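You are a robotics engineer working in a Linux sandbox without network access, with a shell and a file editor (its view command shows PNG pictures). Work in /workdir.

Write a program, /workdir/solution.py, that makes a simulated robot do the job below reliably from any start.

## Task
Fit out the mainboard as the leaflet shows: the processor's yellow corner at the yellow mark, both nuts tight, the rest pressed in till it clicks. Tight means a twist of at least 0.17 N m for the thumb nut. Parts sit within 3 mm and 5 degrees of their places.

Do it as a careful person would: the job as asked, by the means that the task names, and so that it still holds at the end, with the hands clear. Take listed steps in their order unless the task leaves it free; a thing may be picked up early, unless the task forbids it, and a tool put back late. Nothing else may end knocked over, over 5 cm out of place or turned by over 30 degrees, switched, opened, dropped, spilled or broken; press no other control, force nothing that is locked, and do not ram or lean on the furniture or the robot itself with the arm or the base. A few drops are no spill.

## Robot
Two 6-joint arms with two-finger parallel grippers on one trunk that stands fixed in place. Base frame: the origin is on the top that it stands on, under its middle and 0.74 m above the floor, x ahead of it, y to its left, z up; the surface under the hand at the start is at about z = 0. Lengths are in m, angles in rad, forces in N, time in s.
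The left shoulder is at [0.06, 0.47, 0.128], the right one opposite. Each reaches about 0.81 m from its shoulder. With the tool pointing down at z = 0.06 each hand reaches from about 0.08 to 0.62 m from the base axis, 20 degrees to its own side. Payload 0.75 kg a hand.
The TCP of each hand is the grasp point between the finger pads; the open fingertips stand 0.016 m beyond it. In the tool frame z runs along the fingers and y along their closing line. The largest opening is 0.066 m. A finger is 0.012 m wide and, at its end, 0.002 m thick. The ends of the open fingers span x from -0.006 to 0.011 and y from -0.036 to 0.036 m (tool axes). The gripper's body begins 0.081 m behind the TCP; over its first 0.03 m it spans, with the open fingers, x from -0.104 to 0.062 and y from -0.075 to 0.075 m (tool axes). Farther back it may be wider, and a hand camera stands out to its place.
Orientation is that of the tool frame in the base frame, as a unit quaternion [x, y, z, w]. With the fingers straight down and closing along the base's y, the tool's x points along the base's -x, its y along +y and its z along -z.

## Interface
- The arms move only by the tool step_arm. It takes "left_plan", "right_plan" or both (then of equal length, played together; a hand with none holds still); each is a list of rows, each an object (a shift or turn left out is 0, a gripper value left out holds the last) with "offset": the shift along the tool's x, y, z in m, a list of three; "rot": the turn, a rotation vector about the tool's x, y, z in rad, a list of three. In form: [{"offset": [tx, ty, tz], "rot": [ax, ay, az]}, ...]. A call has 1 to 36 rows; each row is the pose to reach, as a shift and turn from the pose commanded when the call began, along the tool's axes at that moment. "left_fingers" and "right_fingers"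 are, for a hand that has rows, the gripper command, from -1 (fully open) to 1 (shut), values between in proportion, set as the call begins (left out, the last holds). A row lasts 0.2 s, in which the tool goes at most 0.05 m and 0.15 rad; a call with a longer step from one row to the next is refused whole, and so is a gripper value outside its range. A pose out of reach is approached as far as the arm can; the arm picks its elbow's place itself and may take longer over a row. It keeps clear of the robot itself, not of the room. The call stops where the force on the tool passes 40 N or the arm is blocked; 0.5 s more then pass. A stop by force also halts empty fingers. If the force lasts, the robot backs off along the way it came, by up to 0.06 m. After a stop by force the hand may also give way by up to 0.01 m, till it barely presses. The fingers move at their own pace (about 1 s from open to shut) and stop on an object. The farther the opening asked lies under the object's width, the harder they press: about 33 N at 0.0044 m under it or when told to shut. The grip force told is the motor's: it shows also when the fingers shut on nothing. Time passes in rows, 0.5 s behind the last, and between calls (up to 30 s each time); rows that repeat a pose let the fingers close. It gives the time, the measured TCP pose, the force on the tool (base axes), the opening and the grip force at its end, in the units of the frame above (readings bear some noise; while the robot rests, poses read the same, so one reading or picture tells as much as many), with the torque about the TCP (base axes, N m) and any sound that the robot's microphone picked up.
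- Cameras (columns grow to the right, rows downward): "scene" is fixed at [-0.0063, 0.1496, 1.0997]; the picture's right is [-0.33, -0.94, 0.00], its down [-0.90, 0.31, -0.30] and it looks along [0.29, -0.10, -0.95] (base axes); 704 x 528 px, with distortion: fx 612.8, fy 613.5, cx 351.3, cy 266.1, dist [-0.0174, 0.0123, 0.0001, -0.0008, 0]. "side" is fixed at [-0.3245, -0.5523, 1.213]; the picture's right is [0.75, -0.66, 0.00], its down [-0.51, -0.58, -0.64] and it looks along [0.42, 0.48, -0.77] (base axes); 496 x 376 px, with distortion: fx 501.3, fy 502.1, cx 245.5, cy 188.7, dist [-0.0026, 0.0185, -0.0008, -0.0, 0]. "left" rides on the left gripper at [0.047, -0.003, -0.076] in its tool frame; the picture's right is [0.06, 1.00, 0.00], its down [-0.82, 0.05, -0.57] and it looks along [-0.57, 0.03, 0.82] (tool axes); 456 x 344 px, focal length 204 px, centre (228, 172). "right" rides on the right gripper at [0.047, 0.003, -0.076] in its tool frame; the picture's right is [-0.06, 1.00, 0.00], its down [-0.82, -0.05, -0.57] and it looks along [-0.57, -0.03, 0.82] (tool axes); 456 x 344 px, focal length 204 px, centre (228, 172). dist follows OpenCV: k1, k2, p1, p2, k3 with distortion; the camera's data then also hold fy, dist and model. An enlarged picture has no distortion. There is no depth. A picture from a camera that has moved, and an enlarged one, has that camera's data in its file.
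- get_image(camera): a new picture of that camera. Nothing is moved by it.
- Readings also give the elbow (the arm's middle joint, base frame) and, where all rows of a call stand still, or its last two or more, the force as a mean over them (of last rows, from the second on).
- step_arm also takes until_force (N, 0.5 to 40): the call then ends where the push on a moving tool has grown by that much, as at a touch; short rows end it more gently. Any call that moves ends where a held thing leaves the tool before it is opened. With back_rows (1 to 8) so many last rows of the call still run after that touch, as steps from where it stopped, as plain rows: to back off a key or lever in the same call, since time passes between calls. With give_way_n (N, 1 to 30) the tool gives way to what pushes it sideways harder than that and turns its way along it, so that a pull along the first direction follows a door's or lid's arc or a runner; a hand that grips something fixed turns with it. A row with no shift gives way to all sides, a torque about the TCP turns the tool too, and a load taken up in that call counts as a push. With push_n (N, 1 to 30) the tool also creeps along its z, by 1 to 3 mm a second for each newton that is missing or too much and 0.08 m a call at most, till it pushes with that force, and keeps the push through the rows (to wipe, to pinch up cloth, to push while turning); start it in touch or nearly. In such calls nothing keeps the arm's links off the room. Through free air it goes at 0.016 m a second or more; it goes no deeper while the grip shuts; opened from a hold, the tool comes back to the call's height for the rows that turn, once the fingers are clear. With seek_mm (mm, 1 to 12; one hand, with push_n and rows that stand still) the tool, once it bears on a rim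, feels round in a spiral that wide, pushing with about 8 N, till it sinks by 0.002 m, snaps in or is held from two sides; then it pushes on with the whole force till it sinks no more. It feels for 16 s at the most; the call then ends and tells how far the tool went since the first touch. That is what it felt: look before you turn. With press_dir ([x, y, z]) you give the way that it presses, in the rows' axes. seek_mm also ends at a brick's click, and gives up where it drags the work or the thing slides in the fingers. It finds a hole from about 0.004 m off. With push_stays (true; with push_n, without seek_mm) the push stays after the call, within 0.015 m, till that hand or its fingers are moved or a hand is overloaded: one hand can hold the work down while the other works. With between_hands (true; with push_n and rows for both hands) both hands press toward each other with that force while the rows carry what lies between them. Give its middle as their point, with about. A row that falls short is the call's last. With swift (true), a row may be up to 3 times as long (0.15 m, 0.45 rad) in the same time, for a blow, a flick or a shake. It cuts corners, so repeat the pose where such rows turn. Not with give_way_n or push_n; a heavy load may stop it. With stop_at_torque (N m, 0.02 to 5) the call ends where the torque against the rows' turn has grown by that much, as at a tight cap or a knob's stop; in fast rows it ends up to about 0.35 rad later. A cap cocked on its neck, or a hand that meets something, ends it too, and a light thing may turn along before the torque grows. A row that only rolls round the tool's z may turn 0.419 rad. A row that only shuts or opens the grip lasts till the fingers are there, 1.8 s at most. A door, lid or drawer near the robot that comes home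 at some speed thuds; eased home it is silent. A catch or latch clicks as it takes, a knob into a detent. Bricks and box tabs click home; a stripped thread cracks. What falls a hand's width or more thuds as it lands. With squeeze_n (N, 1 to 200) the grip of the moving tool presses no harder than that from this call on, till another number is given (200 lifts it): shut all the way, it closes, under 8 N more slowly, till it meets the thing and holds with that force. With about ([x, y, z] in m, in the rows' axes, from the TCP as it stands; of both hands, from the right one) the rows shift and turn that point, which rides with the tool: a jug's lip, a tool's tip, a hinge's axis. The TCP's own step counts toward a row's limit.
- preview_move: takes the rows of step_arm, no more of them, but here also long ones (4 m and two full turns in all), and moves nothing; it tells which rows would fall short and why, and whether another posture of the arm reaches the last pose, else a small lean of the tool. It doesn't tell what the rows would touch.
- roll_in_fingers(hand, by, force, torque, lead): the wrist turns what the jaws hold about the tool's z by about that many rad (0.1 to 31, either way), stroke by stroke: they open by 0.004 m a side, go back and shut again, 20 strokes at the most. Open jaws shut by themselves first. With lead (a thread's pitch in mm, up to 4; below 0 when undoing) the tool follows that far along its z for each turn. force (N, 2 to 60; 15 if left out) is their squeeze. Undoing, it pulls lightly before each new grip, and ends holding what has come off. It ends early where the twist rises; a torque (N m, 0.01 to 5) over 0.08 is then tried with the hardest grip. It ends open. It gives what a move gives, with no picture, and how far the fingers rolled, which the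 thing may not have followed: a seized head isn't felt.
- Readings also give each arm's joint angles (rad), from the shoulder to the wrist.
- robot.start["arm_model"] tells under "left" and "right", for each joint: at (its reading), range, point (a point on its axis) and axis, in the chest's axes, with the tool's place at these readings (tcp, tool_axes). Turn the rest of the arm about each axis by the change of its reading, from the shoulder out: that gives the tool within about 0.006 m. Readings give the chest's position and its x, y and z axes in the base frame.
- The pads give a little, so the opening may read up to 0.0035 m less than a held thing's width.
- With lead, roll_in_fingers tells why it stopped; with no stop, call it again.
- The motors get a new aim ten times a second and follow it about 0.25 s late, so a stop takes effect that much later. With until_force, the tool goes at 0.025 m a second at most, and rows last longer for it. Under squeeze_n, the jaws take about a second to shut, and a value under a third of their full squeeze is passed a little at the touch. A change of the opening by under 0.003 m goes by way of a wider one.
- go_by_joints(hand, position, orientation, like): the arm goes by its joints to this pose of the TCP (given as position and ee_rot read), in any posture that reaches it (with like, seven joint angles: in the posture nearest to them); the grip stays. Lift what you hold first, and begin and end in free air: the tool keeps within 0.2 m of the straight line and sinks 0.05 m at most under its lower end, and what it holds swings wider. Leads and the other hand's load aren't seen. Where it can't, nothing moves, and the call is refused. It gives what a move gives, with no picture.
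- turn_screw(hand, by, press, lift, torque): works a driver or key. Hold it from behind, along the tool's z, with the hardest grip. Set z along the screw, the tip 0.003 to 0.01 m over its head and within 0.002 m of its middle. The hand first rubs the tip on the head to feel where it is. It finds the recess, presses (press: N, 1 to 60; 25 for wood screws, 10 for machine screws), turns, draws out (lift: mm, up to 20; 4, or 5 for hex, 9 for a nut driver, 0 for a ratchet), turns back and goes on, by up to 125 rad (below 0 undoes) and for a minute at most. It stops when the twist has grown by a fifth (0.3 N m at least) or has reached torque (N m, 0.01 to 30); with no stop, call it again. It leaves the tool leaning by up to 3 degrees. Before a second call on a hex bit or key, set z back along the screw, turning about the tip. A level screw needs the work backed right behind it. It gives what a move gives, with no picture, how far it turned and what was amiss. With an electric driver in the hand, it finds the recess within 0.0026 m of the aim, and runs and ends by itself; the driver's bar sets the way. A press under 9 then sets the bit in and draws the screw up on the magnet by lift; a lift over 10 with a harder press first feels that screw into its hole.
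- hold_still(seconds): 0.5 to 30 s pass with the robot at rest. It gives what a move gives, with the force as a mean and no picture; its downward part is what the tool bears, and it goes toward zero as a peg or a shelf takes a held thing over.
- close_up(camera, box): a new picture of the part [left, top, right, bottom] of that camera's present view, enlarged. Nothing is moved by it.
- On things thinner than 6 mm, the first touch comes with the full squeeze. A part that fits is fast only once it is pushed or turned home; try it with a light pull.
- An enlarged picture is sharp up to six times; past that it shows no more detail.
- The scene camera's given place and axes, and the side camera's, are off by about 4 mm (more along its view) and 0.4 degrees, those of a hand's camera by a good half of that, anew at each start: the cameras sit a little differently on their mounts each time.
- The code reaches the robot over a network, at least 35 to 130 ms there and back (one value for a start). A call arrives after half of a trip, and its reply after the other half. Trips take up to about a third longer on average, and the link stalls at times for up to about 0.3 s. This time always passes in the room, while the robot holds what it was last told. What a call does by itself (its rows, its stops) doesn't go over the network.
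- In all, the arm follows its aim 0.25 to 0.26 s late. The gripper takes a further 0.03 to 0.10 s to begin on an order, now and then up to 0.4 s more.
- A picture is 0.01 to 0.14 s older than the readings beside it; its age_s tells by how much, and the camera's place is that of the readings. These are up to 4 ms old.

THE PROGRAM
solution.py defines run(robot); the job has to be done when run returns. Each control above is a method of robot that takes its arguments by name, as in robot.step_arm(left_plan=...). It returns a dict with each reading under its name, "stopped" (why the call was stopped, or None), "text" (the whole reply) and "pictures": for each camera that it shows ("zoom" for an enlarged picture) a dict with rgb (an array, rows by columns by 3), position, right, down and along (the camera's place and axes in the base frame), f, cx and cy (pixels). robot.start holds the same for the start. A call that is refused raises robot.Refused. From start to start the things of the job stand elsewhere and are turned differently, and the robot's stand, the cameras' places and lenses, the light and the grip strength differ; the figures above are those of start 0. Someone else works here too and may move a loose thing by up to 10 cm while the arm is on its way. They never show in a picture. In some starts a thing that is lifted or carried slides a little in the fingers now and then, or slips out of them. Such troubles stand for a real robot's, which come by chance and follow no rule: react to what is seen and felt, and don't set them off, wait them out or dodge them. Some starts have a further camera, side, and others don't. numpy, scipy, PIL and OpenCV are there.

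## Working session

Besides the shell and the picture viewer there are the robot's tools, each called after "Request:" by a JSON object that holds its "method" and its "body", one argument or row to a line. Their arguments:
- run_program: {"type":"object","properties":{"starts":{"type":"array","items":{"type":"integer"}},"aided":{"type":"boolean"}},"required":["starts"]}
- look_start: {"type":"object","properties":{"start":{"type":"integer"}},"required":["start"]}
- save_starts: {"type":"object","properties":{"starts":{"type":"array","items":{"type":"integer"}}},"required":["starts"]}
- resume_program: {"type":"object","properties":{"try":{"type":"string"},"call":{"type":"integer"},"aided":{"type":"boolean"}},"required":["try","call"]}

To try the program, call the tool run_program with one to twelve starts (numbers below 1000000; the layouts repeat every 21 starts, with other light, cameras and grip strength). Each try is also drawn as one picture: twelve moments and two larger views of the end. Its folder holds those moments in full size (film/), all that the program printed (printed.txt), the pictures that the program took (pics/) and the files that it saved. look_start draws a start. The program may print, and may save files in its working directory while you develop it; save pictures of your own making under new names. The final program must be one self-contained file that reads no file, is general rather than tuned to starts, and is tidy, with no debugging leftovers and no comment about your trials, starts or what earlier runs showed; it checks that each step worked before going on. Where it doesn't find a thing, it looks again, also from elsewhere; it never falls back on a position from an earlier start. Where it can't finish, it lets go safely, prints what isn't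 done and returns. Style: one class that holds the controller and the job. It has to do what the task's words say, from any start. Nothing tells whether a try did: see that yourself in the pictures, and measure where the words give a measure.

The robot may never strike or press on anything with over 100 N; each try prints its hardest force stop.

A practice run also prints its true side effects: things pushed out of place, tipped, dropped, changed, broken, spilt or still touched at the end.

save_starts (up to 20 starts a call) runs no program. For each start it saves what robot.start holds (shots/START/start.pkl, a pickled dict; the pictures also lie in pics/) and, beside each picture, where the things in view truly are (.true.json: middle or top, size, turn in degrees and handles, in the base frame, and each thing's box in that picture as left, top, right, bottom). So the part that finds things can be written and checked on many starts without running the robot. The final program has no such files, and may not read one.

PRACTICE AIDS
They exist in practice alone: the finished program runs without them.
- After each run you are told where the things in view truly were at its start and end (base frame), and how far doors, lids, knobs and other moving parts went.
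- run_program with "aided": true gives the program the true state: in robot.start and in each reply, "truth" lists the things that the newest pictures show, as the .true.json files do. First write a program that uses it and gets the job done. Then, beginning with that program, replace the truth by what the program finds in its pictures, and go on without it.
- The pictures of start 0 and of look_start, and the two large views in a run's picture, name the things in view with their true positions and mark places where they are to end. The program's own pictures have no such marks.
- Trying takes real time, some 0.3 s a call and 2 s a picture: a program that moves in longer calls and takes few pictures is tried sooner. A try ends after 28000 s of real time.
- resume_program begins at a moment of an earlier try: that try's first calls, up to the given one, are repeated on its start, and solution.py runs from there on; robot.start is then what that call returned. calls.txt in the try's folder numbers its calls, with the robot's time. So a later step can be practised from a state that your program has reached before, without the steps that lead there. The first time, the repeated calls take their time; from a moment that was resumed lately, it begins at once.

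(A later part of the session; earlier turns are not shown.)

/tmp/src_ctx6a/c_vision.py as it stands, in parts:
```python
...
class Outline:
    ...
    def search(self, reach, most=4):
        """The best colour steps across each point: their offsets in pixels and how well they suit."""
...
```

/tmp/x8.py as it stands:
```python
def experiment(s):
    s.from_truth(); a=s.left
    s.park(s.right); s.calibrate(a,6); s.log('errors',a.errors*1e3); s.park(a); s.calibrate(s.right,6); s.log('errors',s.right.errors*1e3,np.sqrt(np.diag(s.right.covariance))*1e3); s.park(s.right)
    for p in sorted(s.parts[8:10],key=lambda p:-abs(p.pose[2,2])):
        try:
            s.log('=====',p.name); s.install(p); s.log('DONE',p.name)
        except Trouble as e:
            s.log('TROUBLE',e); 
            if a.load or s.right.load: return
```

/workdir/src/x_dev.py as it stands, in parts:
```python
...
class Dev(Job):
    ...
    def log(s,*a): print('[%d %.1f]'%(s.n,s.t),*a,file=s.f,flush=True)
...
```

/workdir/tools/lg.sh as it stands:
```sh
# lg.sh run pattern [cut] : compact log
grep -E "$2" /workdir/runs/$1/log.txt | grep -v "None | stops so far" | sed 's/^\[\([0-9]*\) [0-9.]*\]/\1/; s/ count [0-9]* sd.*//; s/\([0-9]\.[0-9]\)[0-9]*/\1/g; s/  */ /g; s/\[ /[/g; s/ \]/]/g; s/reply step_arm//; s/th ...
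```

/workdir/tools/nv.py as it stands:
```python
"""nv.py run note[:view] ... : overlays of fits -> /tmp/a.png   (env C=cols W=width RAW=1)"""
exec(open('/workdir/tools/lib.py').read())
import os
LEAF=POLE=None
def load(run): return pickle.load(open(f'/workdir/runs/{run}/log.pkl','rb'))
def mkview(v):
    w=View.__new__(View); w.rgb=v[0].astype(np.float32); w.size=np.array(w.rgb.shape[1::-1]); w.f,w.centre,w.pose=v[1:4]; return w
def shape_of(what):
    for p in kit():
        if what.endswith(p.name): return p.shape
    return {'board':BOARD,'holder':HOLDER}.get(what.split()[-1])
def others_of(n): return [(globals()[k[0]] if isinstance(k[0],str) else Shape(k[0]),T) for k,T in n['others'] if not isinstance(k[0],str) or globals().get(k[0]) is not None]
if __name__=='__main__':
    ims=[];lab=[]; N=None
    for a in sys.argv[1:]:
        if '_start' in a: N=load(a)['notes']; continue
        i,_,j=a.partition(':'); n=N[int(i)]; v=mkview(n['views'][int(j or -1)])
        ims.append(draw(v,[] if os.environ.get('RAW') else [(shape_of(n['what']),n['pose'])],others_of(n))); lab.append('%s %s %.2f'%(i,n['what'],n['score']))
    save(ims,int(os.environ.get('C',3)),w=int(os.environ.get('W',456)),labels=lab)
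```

Request:
{"method": "run_program", "body": {
  "starts": [1,3,5,7],
  "aided": true
}}

```text
start 1: the program ran to its end; ended at 224 s after 135 calls; force stops 0; side effects: none; picture: runs/034_start1/film.png
truly, at the start (base frame, m): mainboard test rig middle [0.33, 0.17, 0.026], turned -90.0 degrees; processor middle [0.263, 0.34, 0.017], turned -93.0 degrees; processor cooler middle [0.394, 0.34, 0.021], turned -103.0 degrees; thumb nut middle [0.474, 0.154, 0.008], turned 32.0 degrees; thumb nut middle [0.485, 0.304, 0.008], turned 173.0 degrees; cooler fan middle [0.203, 0.409, 0.008], turned -85.0 degrees; memory module middle [0.396, -0.02, 0.028], turned -105.0 degrees; memory module middle [0.385, -0.059, 0.028], turned -105.0 degrees; network card middle [0.142, 0.024, 0.006], turned -178.0 degrees; sound card middle [0.168, 0.132, 0.006], turned -122.0 degrees; chip heat sink middle [0.166, 0.285, 0.008], turned -179.0 degrees; boot stick middle [0.376, -0.094, 0.029], turned -105.0 degrees; beeper middle [0.313, 0.427, 0.007], turned -63.0 degrees; arcade stick case middle [0.33, -0.44, 0.026], turned -90.0 degrees; leaflet middle [0.629, -0.44, 0.133], turned -90.0 degrees; shaft sleeve middle [0.395, -0.25, 0.016], turned -90.0 degrees
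truly, at the end (base frame, m): mainboard test rig middle [0.33, 0.17, 0.026], turned -90.0 degrees; processor middle [0.263, 0.34, 0.017], turned -93.0 degrees; processor cooler middle [0.394, 0.34, 0.021], turned -103.0 degrees; thumb nut middle [0.474, 0.154, 0.008], turned 32.0 degrees; thumb nut middle [0.485, 0.304, 0.008], turned 173.0 degrees; cooler fan middle [0.203, 0.409, 0.008], turned -85.0 degrees; memory module middle [0.396, -0.02, 0.028], turned -105.0 degrees; memory module middle [0.385, -0.059, 0.028], turned -105.0 degrees; network card middle [0.287, 0.037, 0.024], turned 139.0 degrees; sound card middle [0.255, 0.207, 0.049], turned -90.0 degrees; chip heat sink middle [0.166, 0.285, 0.008], turned -179.0 degrees; boot stick middle [0.376, -0.094, 0.029], turned -105.0 degrees; beeper middle [0.313, 0.427, 0.007], turned -63.0 degrees; card holder middle [0.359, -0.042, 0.008], turned -105.0 degrees; ball top middle [0.33, -0.175, 0.016], turned -90.0 degrees; address label middle [0.203, 0.645, 0.075], turned -90.0 degrees

start 3: the program ran to its end; ended at 225 s after 130 calls; force stops 0; side effects: none; picture: runs/034_start3/film.png
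truly, at the start (base frame, m): mainboard test rig middle [0.33, 0.17, 0.026], turned -90.0 degrees; processor middle [0.302, 0.313, 0.017], turned -83.0 degrees; processor cooler middle [0.422, 0.39, 0.021], turned -162.0 degrees; thumb nut middle [0.476, 0.238, 0.008], turned 64.0 degrees; thumb nut middle [0.349, 0.382, 0.008], turned -25.0 degrees; cooler fan middle [0.242, 0.461, 0.008], turned -138.0 degrees; memory module middle [0.41, -0.007, 0.028], turned -88.0 degrees; memory module middle [0.411, -0.047, 0.028], turned -88.0 degrees; network card middle [0.167, 0.196, 0.006], turned 171.0 degrees; sound card middle [0.152, 0.03, 0.006], turned 33.0 degrees; chip heat sink middle [0.134, 0.302, 0.008], turned 111.0 degrees; boot stick middle [0.413, -0.083, 0.029], turned -88.0 degrees; beeper middle [0.48, 0.167, 0.007], turned 155.0 degrees; card holder middle [0.381, -0.038, 0.008], turned -88.0 degrees; ball top middle [0.33, -0.175, 0.016], turned -90.0 degrees; small orange button middle [0.395, -0.185, 0.015], turned -90.0 degrees
truly, at the end (base frame, m): mainboard test rig middle [0.33, 0.17, 0.026], turned -90.0 degrees; processor middle [0.302, 0.313, 0.017], turned -83.0 degrees; processor cooler middle [0.422, 0.39, 0.021], turned -162.0 degrees; thumb nut middle [0.476, 0.238, 0.008], turned 64.0 degrees; thumb nut middle [0.349, 0.382, 0.008], turned -25.0 degrees; cooler fan middle [0.242, 0.461, 0.008], turned -138.0 degrees; memory module middle [0.41, -0.007, 0.028], turned -88.0 degrees; memory module middle [0.411, -0.047, 0.028], turned -88.0 degrees; network card middle [0.135, 0.243, 0.006], turned 170.0 degrees; sound card middle [0.255, 0.207, 0.05], turned -90.0 degrees; chip heat sink middle [0.134, 0.302, 0.008], turned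 111.0 degrees; boot stick middle [0.413, -0.083, 0.029], turned -88.0 degrees; beeper middle [0.48, 0.167, 0.007], turned 155.0 degrees; processor rest middle [0.302, 0.313, 0.007], turned -83.0 degrees; card holder middle [0.381, -0.038, 0.008], turned -88.0 degrees; arcade stick case middle [0.33, -0.44, 0.026], turned -90.0 degrees

start 5: the program ran to its end; ended at 330 s after 204 calls; force stops 0; side effects: none; picture: runs/034_start5/film.png
truly, at the start (base frame, m): mainboard test rig middle [0.372, 0.17, 0.026], turned -77.0 degrees; processor middle [0.18, 0.249, 0.017], turned -107.0 degrees; processor cooler middle [0.363, 0.35, 0.021], turned -99.0 degrees; thumb nut middle [0.449, 0.381, 0.008], turned 161.0 degrees; thumb nut middle [0.421, 0.456, 0.008], turned -41.0 degrees; cooler fan middle [0.291, 0.485, 0.008], turned -71.0 degrees; memory module middle [0.377, -0.023, 0.028], turned -80.0 degrees; memory module middle [0.384, -0.062, 0.028], turned -80.0 degrees; network card middle [0.188, -0.09, 0.006], turned 28.0 degrees; sound card middle [0.149, -0.028, 0.006], turned 20.0 degrees; chip heat sink middle [0.548, 0.476, 0.008], turned -88.0 degrees; boot stick middle [0.39, -0.098, 0.029], turned -80.0 degrees; beeper middle [0.512, 0.382, 0.007], turned 86.0 degrees; card holder middle [0.353, -0.058, 0.008], turned -80.0 degrees; ball top middle [0.33, -0.175, 0.016], turned -90.0 degrees; small orange button middle [0.395, -0.185, 0.015], turned -90.0 degrees
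truly, at the end (base frame, m): mainboard test rig middle [0.372, 0.17, 0.026], turned -77.0 degrees; processor middle [0.18, 0.249, 0.017], turned -107.0 degrees; processor cooler middle [0.363, 0.35, 0.021], turned -99.0 degrees; thumb nut middle [0.449, 0.381, 0.008], turned 161.0 degrees; thumb nut middle [0.421, 0.456, 0.008], turned -41.0 degrees; cooler fan middle [0.291, 0.485, 0.008], turned -71.0 degrees; memory module middle [0.377, -0.023, 0.028], turned -80.0 degrees; memory module middle [0.384, -0.062, 0.028], turned -80.0 degrees; network card middle [0.317, 0.195, 0.049], turned -77.0 degrees; sound card middle [0.29, 0.188, 0.049], turned -77.0 degrees; chip heat sink middle [0.548, 0.476, 0.008], turned -88.0 degrees; boot stick middle [0.39, -0.098, 0.029], turned -80.0 degrees; beeper middle [0.512, 0.382, 0.007], turned 86.0 degrees; card holder middle [0.353, -0.058, 0.008], turned -80.0 degrees; leaflet middle [0.63, 0.132, 0.133], turned -90.0 degrees; arcade stick case middle [0.33, -0.44, 0.026], turned -90.0 degrees

start 7: the program ran to its end; ended at 498 s after 375 calls; force stops 0; side effects: rig network is still touched; picture: runs/034_start7/film.png
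truly, at the start (base frame, m): mainboard test rig middle [0.33, 0.17, 0.026], turned -90.0 degrees; processor middle [0.303, 0.368, 0.017], turned -126.0 degrees; processor cooler middle [0.137, 0.108, 0.021], turned 42.0 degrees; thumb nut middle [0.383, 0.35, 0.008], turned -132.0 degrees; thumb nut middle [0.293, 0.428, 0.008], turned 119.0 degrees; cooler fan middle [0.497, 0.454, 0.008], turned -167.0 degrees; memory module middle [0.412, -0.016, 0.028], turned -91.0 degrees; memory module middle [0.411, -0.056, 0.028], turned -91.0 degrees; network card middle [0.222, -0.09, 0.006], turned -120.0 degrees; sound card middle [0.461, 0.095, 0.011], turned -80.0 degrees; chip heat sink middle [0.174, 0.339, 0.008], turned 6.0 degrees; boot stick middle [0.41, -0.092, 0.029], turned -91.0 degrees; beeper middle [0.474, 0.179, 0.007], turned -134.0 degrees; card holder middle [0.381, -0.045, 0.008], turned -91.0 degrees; ball top middle [0.33, -0.175, 0.016], turned -90.0 degrees; small orange button middle [0.395, -0.185, 0.015], turned -90.0 degrees
truly, at the end (base frame, m): mainboard test rig middle [0.33, 0.17, 0.026], turned -90.0 degrees; processor middle [0.303, 0.368, 0.017], turned -126.0 degrees; processor cooler middle [0.137, 0.108, 0.021], turned 42.0 degrees; thumb nut middle [0.383, 0.35, 0.008], turned -132.0 degrees; thumb nut middle [0.293, 0.428, 0.008], turned 119.0 degrees; cooler fan middle [0.497, 0.454, 0.008], turned -167.0 degrees; memory module middle [0.412, -0.016, 0.028], turned -91.0 degrees; memory module middle [0.411, -0.056, 0.028], turned -91.0 degrees; network card middle [0.281, 0.209, 0.068], turned -90.0 degrees; sound card middle [0.254, 0.207, 0.049], turned -90.0 degrees; chip heat sink middle [0.174, 0.339, 0.008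], turned 6.0 degrees; boot stick middle [0.41, -0.092, 0.029], turned -91.0 degrees; beeper middle [0.474, 0.179, 0.007], turned -134.0 degrees; processor rest middle [0.303, 0.368, 0.007], turned -126.0 degrees; card holder middle [0.381, -0.045, 0.008], turned -91.0 degrees; leaflet middle [0.621, 0.126, 0.133], turned -93.0 degrees
```

```bash
cd /workdir; for i in 1 3 5 7; do echo == $i; bash tools/lg.sh 034_start$i "====|errors|touch|bear|thumbs|SEATED|Error|reply|TROU|RETRY|DONE|at grasp|gripped|take over|change|MOVED" 150 | head -36; done
```

```text
== 1
19 errors [-1.1 3.0 2.2 18.9 -1.3 7.0 -58.6 -12.5 19.3 6.1 -1.5 -6.1 2.4 0.1 0.5]
38 errors [2.3 -0.3 -2.6 -4.0 -9.9 -0.4 29.6 0.1 46.8 -4.0 2.1 1.0 3.3 -0.4 0.3] [1.7 1.5 2.2 2.3 6.1 6.2 1.5 1.7 5.7 0.5 0.5 1.1 1.9 1.7 5.1]
40 ===== sound card
49 at grasp [-1.0 1.0 2.0 0.1 0.0 0.1] [-0.3 -5.2 -2.2]
50 gripped 0.0 30.9 width 0.0
53 take over [0. 0. 27.] [0.1 0. -0.9] (np.float64(0.0), np.float64(0.0))
60 at grasp [-0.6 0.3 1.1 -0.1 -0.2 -0.0] [1.2 -1.3 -3.1]
61 gripped 0.0 31.1 width 0.0
67 grasp change [-1.2 -0.7 0.7 0.0 -1.8 -0.2]
73 grasp change [-0.5 -0.8 0.1 1.1 -0.9 0.2]
78 touch [0.5 0.4 3.9 0.0 -0.1 0.1] [-0.7 0.9 3.5]
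81 bear 5.0 [0.5 0.5 3.3 -0.1 0.1 0.0] [-2.2 3.2 5.6] [(53, 2, -90.0)]
84 bear 11.0 [0.5 0.5 3.3 -0.0 0.1 0.0] [0.5 1.1 10.5] [(53, 2, -90.0)]
87 bear 17.0 [0.2 0.1 3.5 -0.1 0.0 0.0] [2.1 -1.7 18.5] [(53, 2, -90.0)]
90 bear 23.0 [0.1 0.1 3.3 0.0 0.2 0.1] [-1.9 6.4 26.3] [(53, 2, -90.0)]
99 SEATED sound card 0.4 [-0. 0.5 3.7 -0.0 -0.1 -0.0] [(53, 2, -90.0)]
108 thumbs 8.5 [4.7 -1.1 5.0 -0.5 -0.2 0.1] [-1.4 3.3 9.4] [(53, 7, -90.0)]
111 thumbs 17.0 [4.9 -1.2 4.8 -0.3 -0.2 0.1] [1.0 1.9 16.6] [(53, 7, -90.0)]
114 thumbs 25.5 [5.2 -1.3 4.6 -0.5 -0.2 0.1] [1.9 1.2 23.6] [(53, 7, -90.0)]
115  None | heard: snap
117 thumbs 34.0 [3.8 -1.0 0.9 -0.1 -0.0 0.0] [2.6 -2.4 29.4] [(49, 6, -90.0)]
124 SEATED sound card 0.6 [0.3 -0.1 -0.0 -2.7 -0.1 -0.0] [(49, 2, -90.0)]
124 DONE sound card
124 ===== network card
132 at grasp [-0.5 -0.3 1.3 -0.1 0.2 0.0] [0.6 3.3 -0.4]
133 gripped 0.0 31.0 width 0.0
135  stop 14 (right hand): the held thing left the tool;  | stopped in row 14 (right hand): the held thing left the tool; 
135 TROUBLE the arm was stopped on its way
== 3
19 errors [-4.9 2.7 0.6 15.1 1.2 -3.5 -49.7 -20.9 -11.3 5.1 0.3 -3.4 -2.1 -0.9 -0.3]
38 errors [5.5 -2.0 1.2 -5.5 0.8 -3.9 22. 30.1 31.0 0.1 -3.5 -3.8 -0.1 4.4 1.1] [1.6 1.4 2.2 2.2 6.1 6.2 1.4 1.6 5.6 0.5 0.5 1.1 1.8 1.7 5.1]
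40 ===== network card
43 TROUBLE it is not where it was seen
43 ===== sound card
52 at grasp [-0.7 -0.2 0.8 0.2 0.0 0.0] [-1.8 -0.4 -0.4]
53 gripped 0.0 32.3 width 0.0
57 take over [0. 0. 27.] [-0.1 0. -0.9] (np.float64(0.0), np.float64(0.0))
65 at grasp [0.7 -0.1 1.2 -0.1 -0.1 -0.0] [-0.3 0.2 -3.5]
66 gripped 0.0 32.7 width 0.0
72 grasp change [0.4 -0.4 -0.3 0.4 0. 0.1]
78 grasp change [0.1 -0.4 -0.3 0.4 -0. 0.1]
81 touch [1.2 1.5 5.6 0.2 -0.2 0.0] [-0.4 0.5 6.5]
84 touch [0.9 -0.5 5.5 -0.1 0.1 -0.1] [-0.8 -0.8 2.7]
87 touch [1.0 -0.5 4.8 -0.0 -0.1 -0.1] [-0.5 -0.7 4.3]
90 touch [0.6 1.2 5.1 0.2 -0.2 -0.1] [-0.3 -0.3 6.]
93 touch [0.0 -0.3 5.0 0.0 -0.2 -0.2] [-0.8 -1.4 4.6]
96 bear 5.0 [-0.0 -0.3 3.8 0.0 0.1 -0.1] [-1.1 4.4 4.4] [(54, 2, -90.0)]
99 bear 11.0 [0.0 -0.4 2.8 -0.0 -0.1 -0.0] [0. 0.3 13.] [(53, 2, -90.0)]
102 bear 17.0 [0.7 -0.4 0.4 0.1 0.0 0.0] [0.4 -0.6 17.5] [(51, 2, -90.0)]
105 bear 23.0 [0.9 -0.5 0.1 -0.2 -0.1 0.1] [-0.9 1.1 31.7] [(51, 2, -90.0)]
114 SEATED sound card 0.6 [-0.5 -0.2 1.6 -0.0 1.9 0.1] [(50, 2, -90.0)]
121  None | heard: snap
123 thumbs 8.5 [1.6 0.7 1.9 0.1 -0.0 0.2] [-1.9 2.8 11.4] [(50, 2, -90.0)]
130 SEATED sound card 0.6 [-0.3 0.0 0.4 -1.9 -0.0 -0.0] [(50, 2, -90.0)]
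130 DONE sound card
== 5
19 errors [-0.6 1.7 0.1 14.7 -4.8 4.0 -43.0 -7.8 -16.0 3.9 0.3 -1.2 1.5 -2.4 -0.3]
39 errors [-0.8 -0.9 0.8 11.0 0.2 1.6 -19.0 -21.7 -39.3 -2.0 0.7 -2.0 1.3 -0.1 -0.8] [1.3 1.3 1.5 2.2 4.4 4.2 1.6 1.7 5.6 0.7 0.5 0.9 1.9 1.8 5.1]
40 ===== network card
48 at grasp [0.0 -0.7 -0.0 -0.1 -0.1 -0.1] [0. 1.4 0.9]
49 gripped 0.0 32.9 width 0.0
53 take over [0. 0. 27.] [-0.1 0. -0.9] (np.float64(0.0), np.float64(0.0))
61 at grasp [-0.6 -0.0 -0.6 0.2 -0.0 -0.2] [-1.7 2.5 1.]
62 gripped 0.0 33.2 width 0.0
68 grasp change [0.1 -0.3 0.0 -0.3 0.0 0.0]
71 grasp change [0.0 0.1 0.0 -0.2 -0. -0.0]
75 touch [1.1 -0.0 4.9 -0.0 -0.4 -0.2] [-0.7 -1.2 1.9]
78 touch [-0.3 0.2 6.4 0.0 -0.1 -0.0] [0.9 0. 2.5]
81 bear 5.0 [-0.2 0.2 4.8 -0.0 -0.0 -0.0] [-0.3 1.4 5.1] [(55, 0, -77.0)]
84 bear 11.0 [-0.0 0.5 3.6 -0.0 0.1 -0.0] [-0.3 1.4 13.] [(54, 1, -77.0)]
87 bear 17.0 [-0.2 0.6 2.8 -0.0 -0.2 0.0] [1.7 -0.9 14.2] [(53, 1, -77.0)]
90 bear 23.0 [0.1 0.7 1.5 -0.1 -0.1 0.0] [-1.5 2.8 23.9] [(52, 1, -77.0)]
99 SEATED network card 0.7 [0.3 0.7 2.0 0.2 0.1 0.0] [(52, 1, -77.0)]
106 thumbs 8.5 [3.0 1.1 2.7 -0.1 -0.2 0.0] [-1. 1.4 12.2] [(51, 4, -77.0)]
109 thumbs 17.0 [3.0 1.1 2.5 -0.1 -0.2 0.0] [1.2 0.9 20.3] [(51, 4, -77.0)]
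110  None | heard: snap
112 thumbs 25.5 [1.0 0.4 0.2 -0.0 -0.0 -0.0] [2.6 -1.8 27.3] [(49, 2, -77.0)]
119 SEATED network card 0.5 [0.0 -0.1 -0.4 -0.8 0.3 0.0] [(49, 1, -77.0)]
119 DONE network card
119 ===== sound card
126 at grasp [-0.4 0.2 0.3 -0.1 0.1 -0.1] [1. 0.8 1.8]
127 gripped 0.0 32.6 width 0.0
131 take over [0. 0. 27.] [0. 0. -1.] (np.float64(0.0), np.float64(0.0))
138 at grasp [0.2 0.1 0.0 -0.0 -0.1 -0.0] [1.6 -1.8 -1.5]
139 gripped 0.0 32.9 width 0.0
145 grasp change [0.2 -0.9 -0.2 0.7 -0.6 -0.2]
151 grasp change [-0.0 -0.0 -0.4 -0.0 -0. 0.0]
157 touch [1.5 0.0 4.9 0.2 -0.2 0.0] [-1.2 0.9 6.5]
160 touch [0.6 -0.3 5.6 0.0 -0.2 -0.1] [-1.2 0.8 5.9]
163 bear 5.0 [0.8 0.0 4.6 -0.1 0.2 0.0] [-2.3 4.7 7.7] [(54, 1, -77.0)]
166 bear 11.0 [0.9 -0.2 4.2 0.0 -0.2 0.1] [0.6 -0.6 8.] [(54, 1, -77.0)]
169 bear 17.0 [0.7 -0.3 2.6 -0.2 0.4 0.0] [-2.5 3.8 18.9] [(52, 1, -77.0)]
== 7
20 errors [0.8 0.7 -0.6 9.2 -1.2 -0.6 -25.2 6.9 49.7 -3.7 3.5 -1.4 3.7 -0.8 0.2]
39 errors [-5.5 -11.6 1.9 -50.2 -5.2 -3.3 174.4 -42.9 -20.0 -2.4 -1.3 4.2 -7.1 0.4 -0.1] [1.4 1.2 1.5 2.5 4.0 3.9 1.9 2. 5.8 0.8 0.5 1.0 2.2 2.0 5.1]
40 ===== sound card
48 at grasp [-0.5 -1.4 0.2 -0.2 -0.1 -0.1] [2.8 -1.2 0.3]
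49 gripped 0.0 21.1 width 0.0
63 at grasp [0.9 -0.0 0.1 0.1 0.0 -0.1] [-0.5 1.1 0.5]
64 gripped 0.0 20.4 width 0.0
67 take over [0. 0. 27.] [0. 0. -1.] (np.float64(0.0), np.float64(0.0))
75 at grasp [0.8 1.1 1.3 0.1 -0.0 -0.2] [3. -5.6 -1.2]
76 gripped 0.0 20.6 width 0.0
82 grasp change [-0.3 -0.5 4.9 -0.3 -2.5 -0.0]
88 grasp change [0.0 -0.2 0.0 0.2 -0.0 -0.1]
93 touch [0.3 -0.2 6.6 -0.0 -0.2 0.2] [-0.6 -0.3 9.4]
96 bear 5.0 [-0.3 -0.0 6.1 -0.0 0.2 0.0] [-2. 4.9 6.1] [(55, 1, -90.0)]
99 bear 11.0 [-0.3 -0.0 5.6 0.0 -0.3 0.0] [2.9 -3.3 7.4] [(54, 0, -90.0)]
102 RETRY [(54, 0, -90.0)]
106 grasp change [-2.6 -0.1 1.6 0.2 -1.2 0.0]
110 grasp change [-0.0 -0.0 -0.0 0.0 -0.0 0.0]
112 touch [0.7 -0.3 4.7 0.2 -0.2 -0.0] [-0.5 -0.8 5.1]
115 bear 5.0 [0.7 -0.0 3.7 0.0 0.0 -0.0] [-0.5 0.7 6.5] [(54, 2, -90.0)]
118 bear 11.0 [1. -0.3 2.8 -0.1 -0.1 -0.0] [0.3 -0.9 13.3] [(53, 2, -90.0)]
127 SEATED sound card 0.6 [0.4 -0.6 2.2 -0.8 1.1 -0.0] [(53, 2, -90.0)]
137 thumbs 8.5 [4.1 0.7 3.5 0. 0.0 0.0] [-1.7 3.1 9.2] [(53, 5, -90.0)]
140 thumbs 17.0 [2.3 0.8 3.5 -0.2 -0.0 0.0] [1.7 -1.3 14.9] [(52, 3, -90.0)]
141  None | heard: snap
143 thumbs 25.5 [2.2 0.2 0.3 0.3 0.1 0.0] [-1.3 3.0 20.8] [(49, 3, -90.0)]
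150 SEATED sound card 0.6 [-0.1 -0.4 0.6 -2.2 0.0 -0.0] [(49, 2, -90.0)]
150 DONE sound card
150 ===== network card
158 at grasp [-1.0 -1.4 -1.5 -0.2 -0.1 -0.2] [2. 4.9 -2.3]
159 gripped 0.0 21.2 width 0.0
162 take over [0. 0. 27.] [0.1 0. -0.9] (np.float64(0.0), np.float64(0.0))
169 at grasp [0.9 0.0 -1.2 0.0 -0.1 0.0] [-2.9 4.6 -0.8]
170 gripped 0.0 21.3 width 0.0
176 grasp change [-0.6 -1.1 -0.8 0.4 0.5 0.3]
181 grasp change [0.0 0.0 0. 0.0 -0.0 -0.0]
```

```bash
cd /workdir; bash tools/lg.sh 034_start7 "touch|bear|TROU|RETRY|change|MOVED|held" 110 | awk '$1>170' | head -60; bash tools/lg.sh 034_start1 "fit|gripped|grasp" | awk '$1>124'; grep -E "gripped" runs/034_start*/log.txt | awk '{printf "%s ",$4}'
```

```text
176 fit 37 held network card score 0.6
176 grasp change [-0.6 -1.1 -0.8 0.4 0.5 0.3]
181 fit 39 held network card score 0.6
181 grasp change [0.0 0.0 0. 0.0 -0.0 -0.0]
185 touch [0.7 0.5 6.6 0.3 -0.3 0.0] [0.1 0.4 7.2]
188 bear 5.0 [0.5 0.6 6.0 -0.1 -0.0 -0.0] [-1.9 1.5 6.3] [(54, 2, -90.0)]
191 bear 11.0 [1.0 0.4 4.7 0.0 -0.1 -0.0] [-0.3 0.1 11.] [(53, 2, -90.0)]
194 bear 17.0 [1.3 0.6 4. -0.1 0.0 -0.0] [0.8 -0.6 17.6] [(52, 3, -90.0)]
197 RETRY [(52, 3, -90.0)]
201 fit 41 held network card score 0.6
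201 grasp change [0.1 -0.2 -0.4 0.3 0.2 -0.1]
206 fit 43 held network card score 0.6
206 grasp change [0.0 0.1 0.0 -0.1 -0.0 -0.0]
211 touch [0.9 0.5 7. 0.4 -0.4 -0.1] [-1.1 -0.4 5.8]
213 touch [1.2 0.8 6.7 0.4 -0.4 -0.1] [-1.3 1.7 7.6]
216 touch [0.2 0.5 7.4 0.0 -0.4 -0.1] [0.5 -1.2 5.5]
219 bear 5.0 [0.4 0.6 6.9 -0.2 0.1 -0.1] [0.3 1. 6.4] [(55, 3, -90.0)]
222 bear 11.0 [0.3 0.7 6.5 0.1 -0.0 -0.1] [2.1 -3.8 7.3] [(54, 2, -90.0)]
225 RETRY [(54, 2, -90.0)]
229 fit 45 held network card score 0.6
229 grasp change [-0.2 -0.0 0.2 0.1 -0.3 -0.1]
235 fit 47 held network card score 0.6
235 grasp change [0. 0.0 -0.0 -0.0 -0.0 -0.0]
241 touch [0.9 0.7 7.0 0.0 -0.3 -0.0] [-0.6 1.9 7.3]
244 touch [0.9 0.8 7.0 0.3 -0.3 0.0] [-0.4 0.7 4.9]
247 touch [0.3 0.9 6.7 0.4 -0.4 -0.0] [-0.1 0.9 5.5]
250 touch [0.8 0.7 6.7 0.4 -0.2 0.0] [1.4 -0.1 10.2]
253 bear 5.0 [1.4 0.9 6.5 -0.0 -0.0 0.0] [-2.8 2.3 9.7] [(55, 2, -90.0)]
256 bear 11.0 [1.0 0.9 4.8 0.0 0.2 0.0] [1.2 -0.5 12.8] [(53, 2, -90.0)]
259 RETRY [(53, 2, -90.0)]
263 fit 49 held network card score 0.6
263 grasp change [0.5 0.0 -0.1 -0.1 0.9 0.1]
267 fit 51 held network card score 0.6
267 grasp change [0.0 -0.0 0.0 0.1 -0.0 -0.0]
273 touch [1.4 0.6 6.8 0.0 -0.2 0.0] [-1. 0.1 7.3]
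276 touch [1.4 1.0 6.7 0.2 -0.3 0.0] [-0.4 0.4 8.1]
279 touch [0.4 0.8 5.0 0.4 -0.5 0.2] [0.9 -0.6 4.3]
282 bear 5.0 [-0.3 0.9 4.8 0.1 -0.0 -0.0] [-1.4 1.6 7.] [(53, 3, -90.0)]
285 bear 11.0 [-0.1 1.0 4.6 0.0 -0.1 0.0] [-0.5 1.4 12.1] [(52, 3, -90.0)]
288 bear 17.0 [0.3 0.9 4.2 0.2 -0.2 -0.0] [-1.1 2.4 18.9] [(52, 4, -90.0)]
291 RETRY [(52, 4, -90.0)]
295 fit 53 held network card score 0.6
295 grasp change [-1.3 0.1 -0.1 -0.1 -2.1 0.1]
300 fit 55 held network card score 0.6
300 grasp change [-0.0 0.0 0.0 -0.0 -0.0 -0.1]
305 touch [1.7 1.0 6.7 0.1 -0.4 -0.1] [-0.8 1.2 10.6]
308 touch [1.5 0.9 7.2 0.4 -0.2 -0.0] [1. 0.7 4.5]
311 touch [0.0 0.8 6.7 0.0 -0.1 -0.1] [-1. 2.3 8.2]
314 bear 5.0 [0.2 0.9 5.2 -0.2 0.1 -0.1] [-2.5 3.1 7.] [(53, 3, -90.0)]
317 bear 11.0 [0.2 0.7 5.1 0.1 -0.0 -0.0] [0.5 -0.6 7.6] [(53, 2, -90.0)]
320 RETRY [(53, 2, -90.0)]
324 fit 57 held network card score 0.6
324 grasp change [-0.2 -0.0 0.1 0.0 -0.3 -0.0]
330 fit 59 held network card score 0.6
330 grasp change [0.0 0.0 -0.0 -0.0 -0. -0.0]
334 touch [2.5 0. 7.7 -0.0 -0.6 0.1] [-0.9 0.9 7.2]
337 touch [0.6 0.8 7.2 0.1 -0.2 -0.1] [-1.8 1.6 8.8]
340 bear 5.0 [1.6 0.9 7.0 -0.1 0.3 0.1] [-1.8 3.2 7.9] [(55, 2, -90.0)]
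343 bear 11.0 [0.4 0.8 5.9 0.0 -0.1 -0.1] [1.4 -2.7 7.7] [(54, 1, -90.0)]
346 RETRY [(54, 1, -90.0)]
127 fit 26 network card score 0.7
129 fit 27 network card score 0.7
132 at grasp [-0.5 -0.3 1.3 -0.1 0.2 0.0] [0.6 3.3 -0.4]
133 gripped 0.0 31.0 width 0.0
0.049 0.008 0.049 0.049 0.0079 0.049 0.0078 0.049 0.0078 0.0491 0.0491 0.0083 0.0491 0.0081 
```

```bash
cd /workdir; ls runs/034_start1/film; python3 tools/nv.py 034_start1 26 27 034_start5 14 15 16 17; python3 - <<'E'
import pickle,re
L=pickle.load(open('/workdir/runs/034_start1/log.pkl','rb'))
for c in L['calls'][-4:]:
    t=c[-1]; g=lambda k:re.search(k+r': (.*)',t).group(1); print(c[0],g('time'),g('right_position'),g('right_ee_rot'),g('right_opening'),g('right_grip_force'))
print(L['calls'][-1][-1][:300])
E
```

```text
00_0s.png
01_23s.png
02_47s.png
03_71s.png
04_101s.png
05_122s.png
06_146s.png
07_158s.png
08_170s.png
09_186s.png
10_199s.png
11_224s.png
132 216.4 [0.1765, 0.0216, 0.0139] [-0.053, 0.998, 0.003, 0.034] 0.0657 0.0
133 218.6 [0.177, 0.0221, 0.0138] [-0.055, 0.998, 0.005, 0.034] 0.049 31.0
134 220.3 [0.1757, 0.019, 0.0588] [-0.055, 0.998, 0.0, 0.032] 0.049 31.0
135 224.2 [0.3062, 0.0111, 0.14] [-0.032, 0.927, 0.373, 0.018] 0.0 24.1
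time: 224.2
left_position: [0.1942, 0.6024, 0.3031]
left_ee_rot: [-0.376, 0.926, 0.036, -0.004]
left_force: [1.5, -0.3, -0.2]
left_mean force: [0.49, -0.31, -0.47]
left_torque: [0.05, -0.01, 0.04]
left_opening: 0.0661
left_grip_force: 0.1
left_joint angles: [-0.703, -0.538, 0.0, 1.817, -0.073, 1.847
```

View /tmp/a.png

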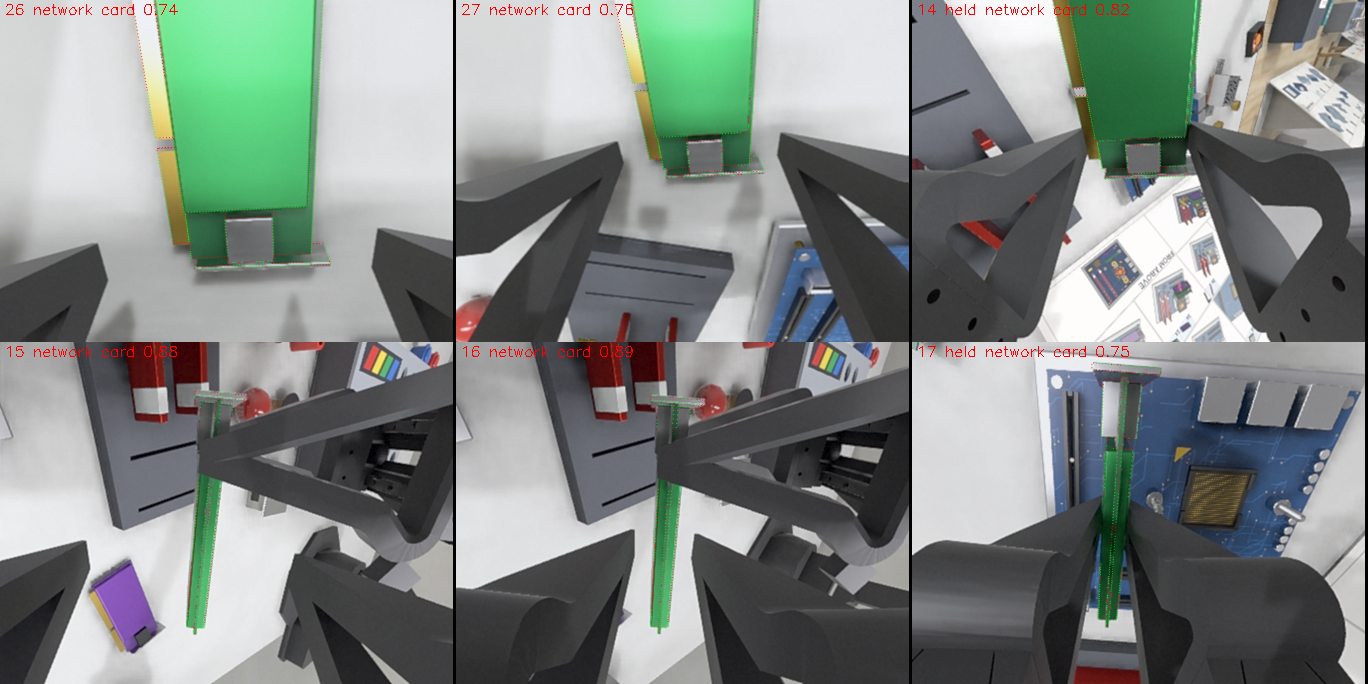

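```bash
cd /workdir; wc -l src/*.py tools/*.py
```

```text
   186 src/a_geometry.py
    85 src/b_models.py
   207 src/c_vision.py
   124 src/d_arm.py
    75 src/e_parts.py
   140 src/f_motion.py
   115 src/g_seeing.py
   262 src/h_handling.py
    54 src/i_nuts.py
    77 src/x_dev.py
    30 tools/base0.py
     6 tools/build.py
    15 tools/err.py
    25 tools/kin0.py
     6 tools/lay.py
    20 tools/lib.py
    83 tools/mock.py
    12 tools/mont.py
    19 tools/nv.py
    57 tools/parts.py
    13 tools/plot.py
   117 tools/pm.py
    16 tools/rc.py
    24 tools/rect.py
     8 tools/sh.py
  1776 total
```

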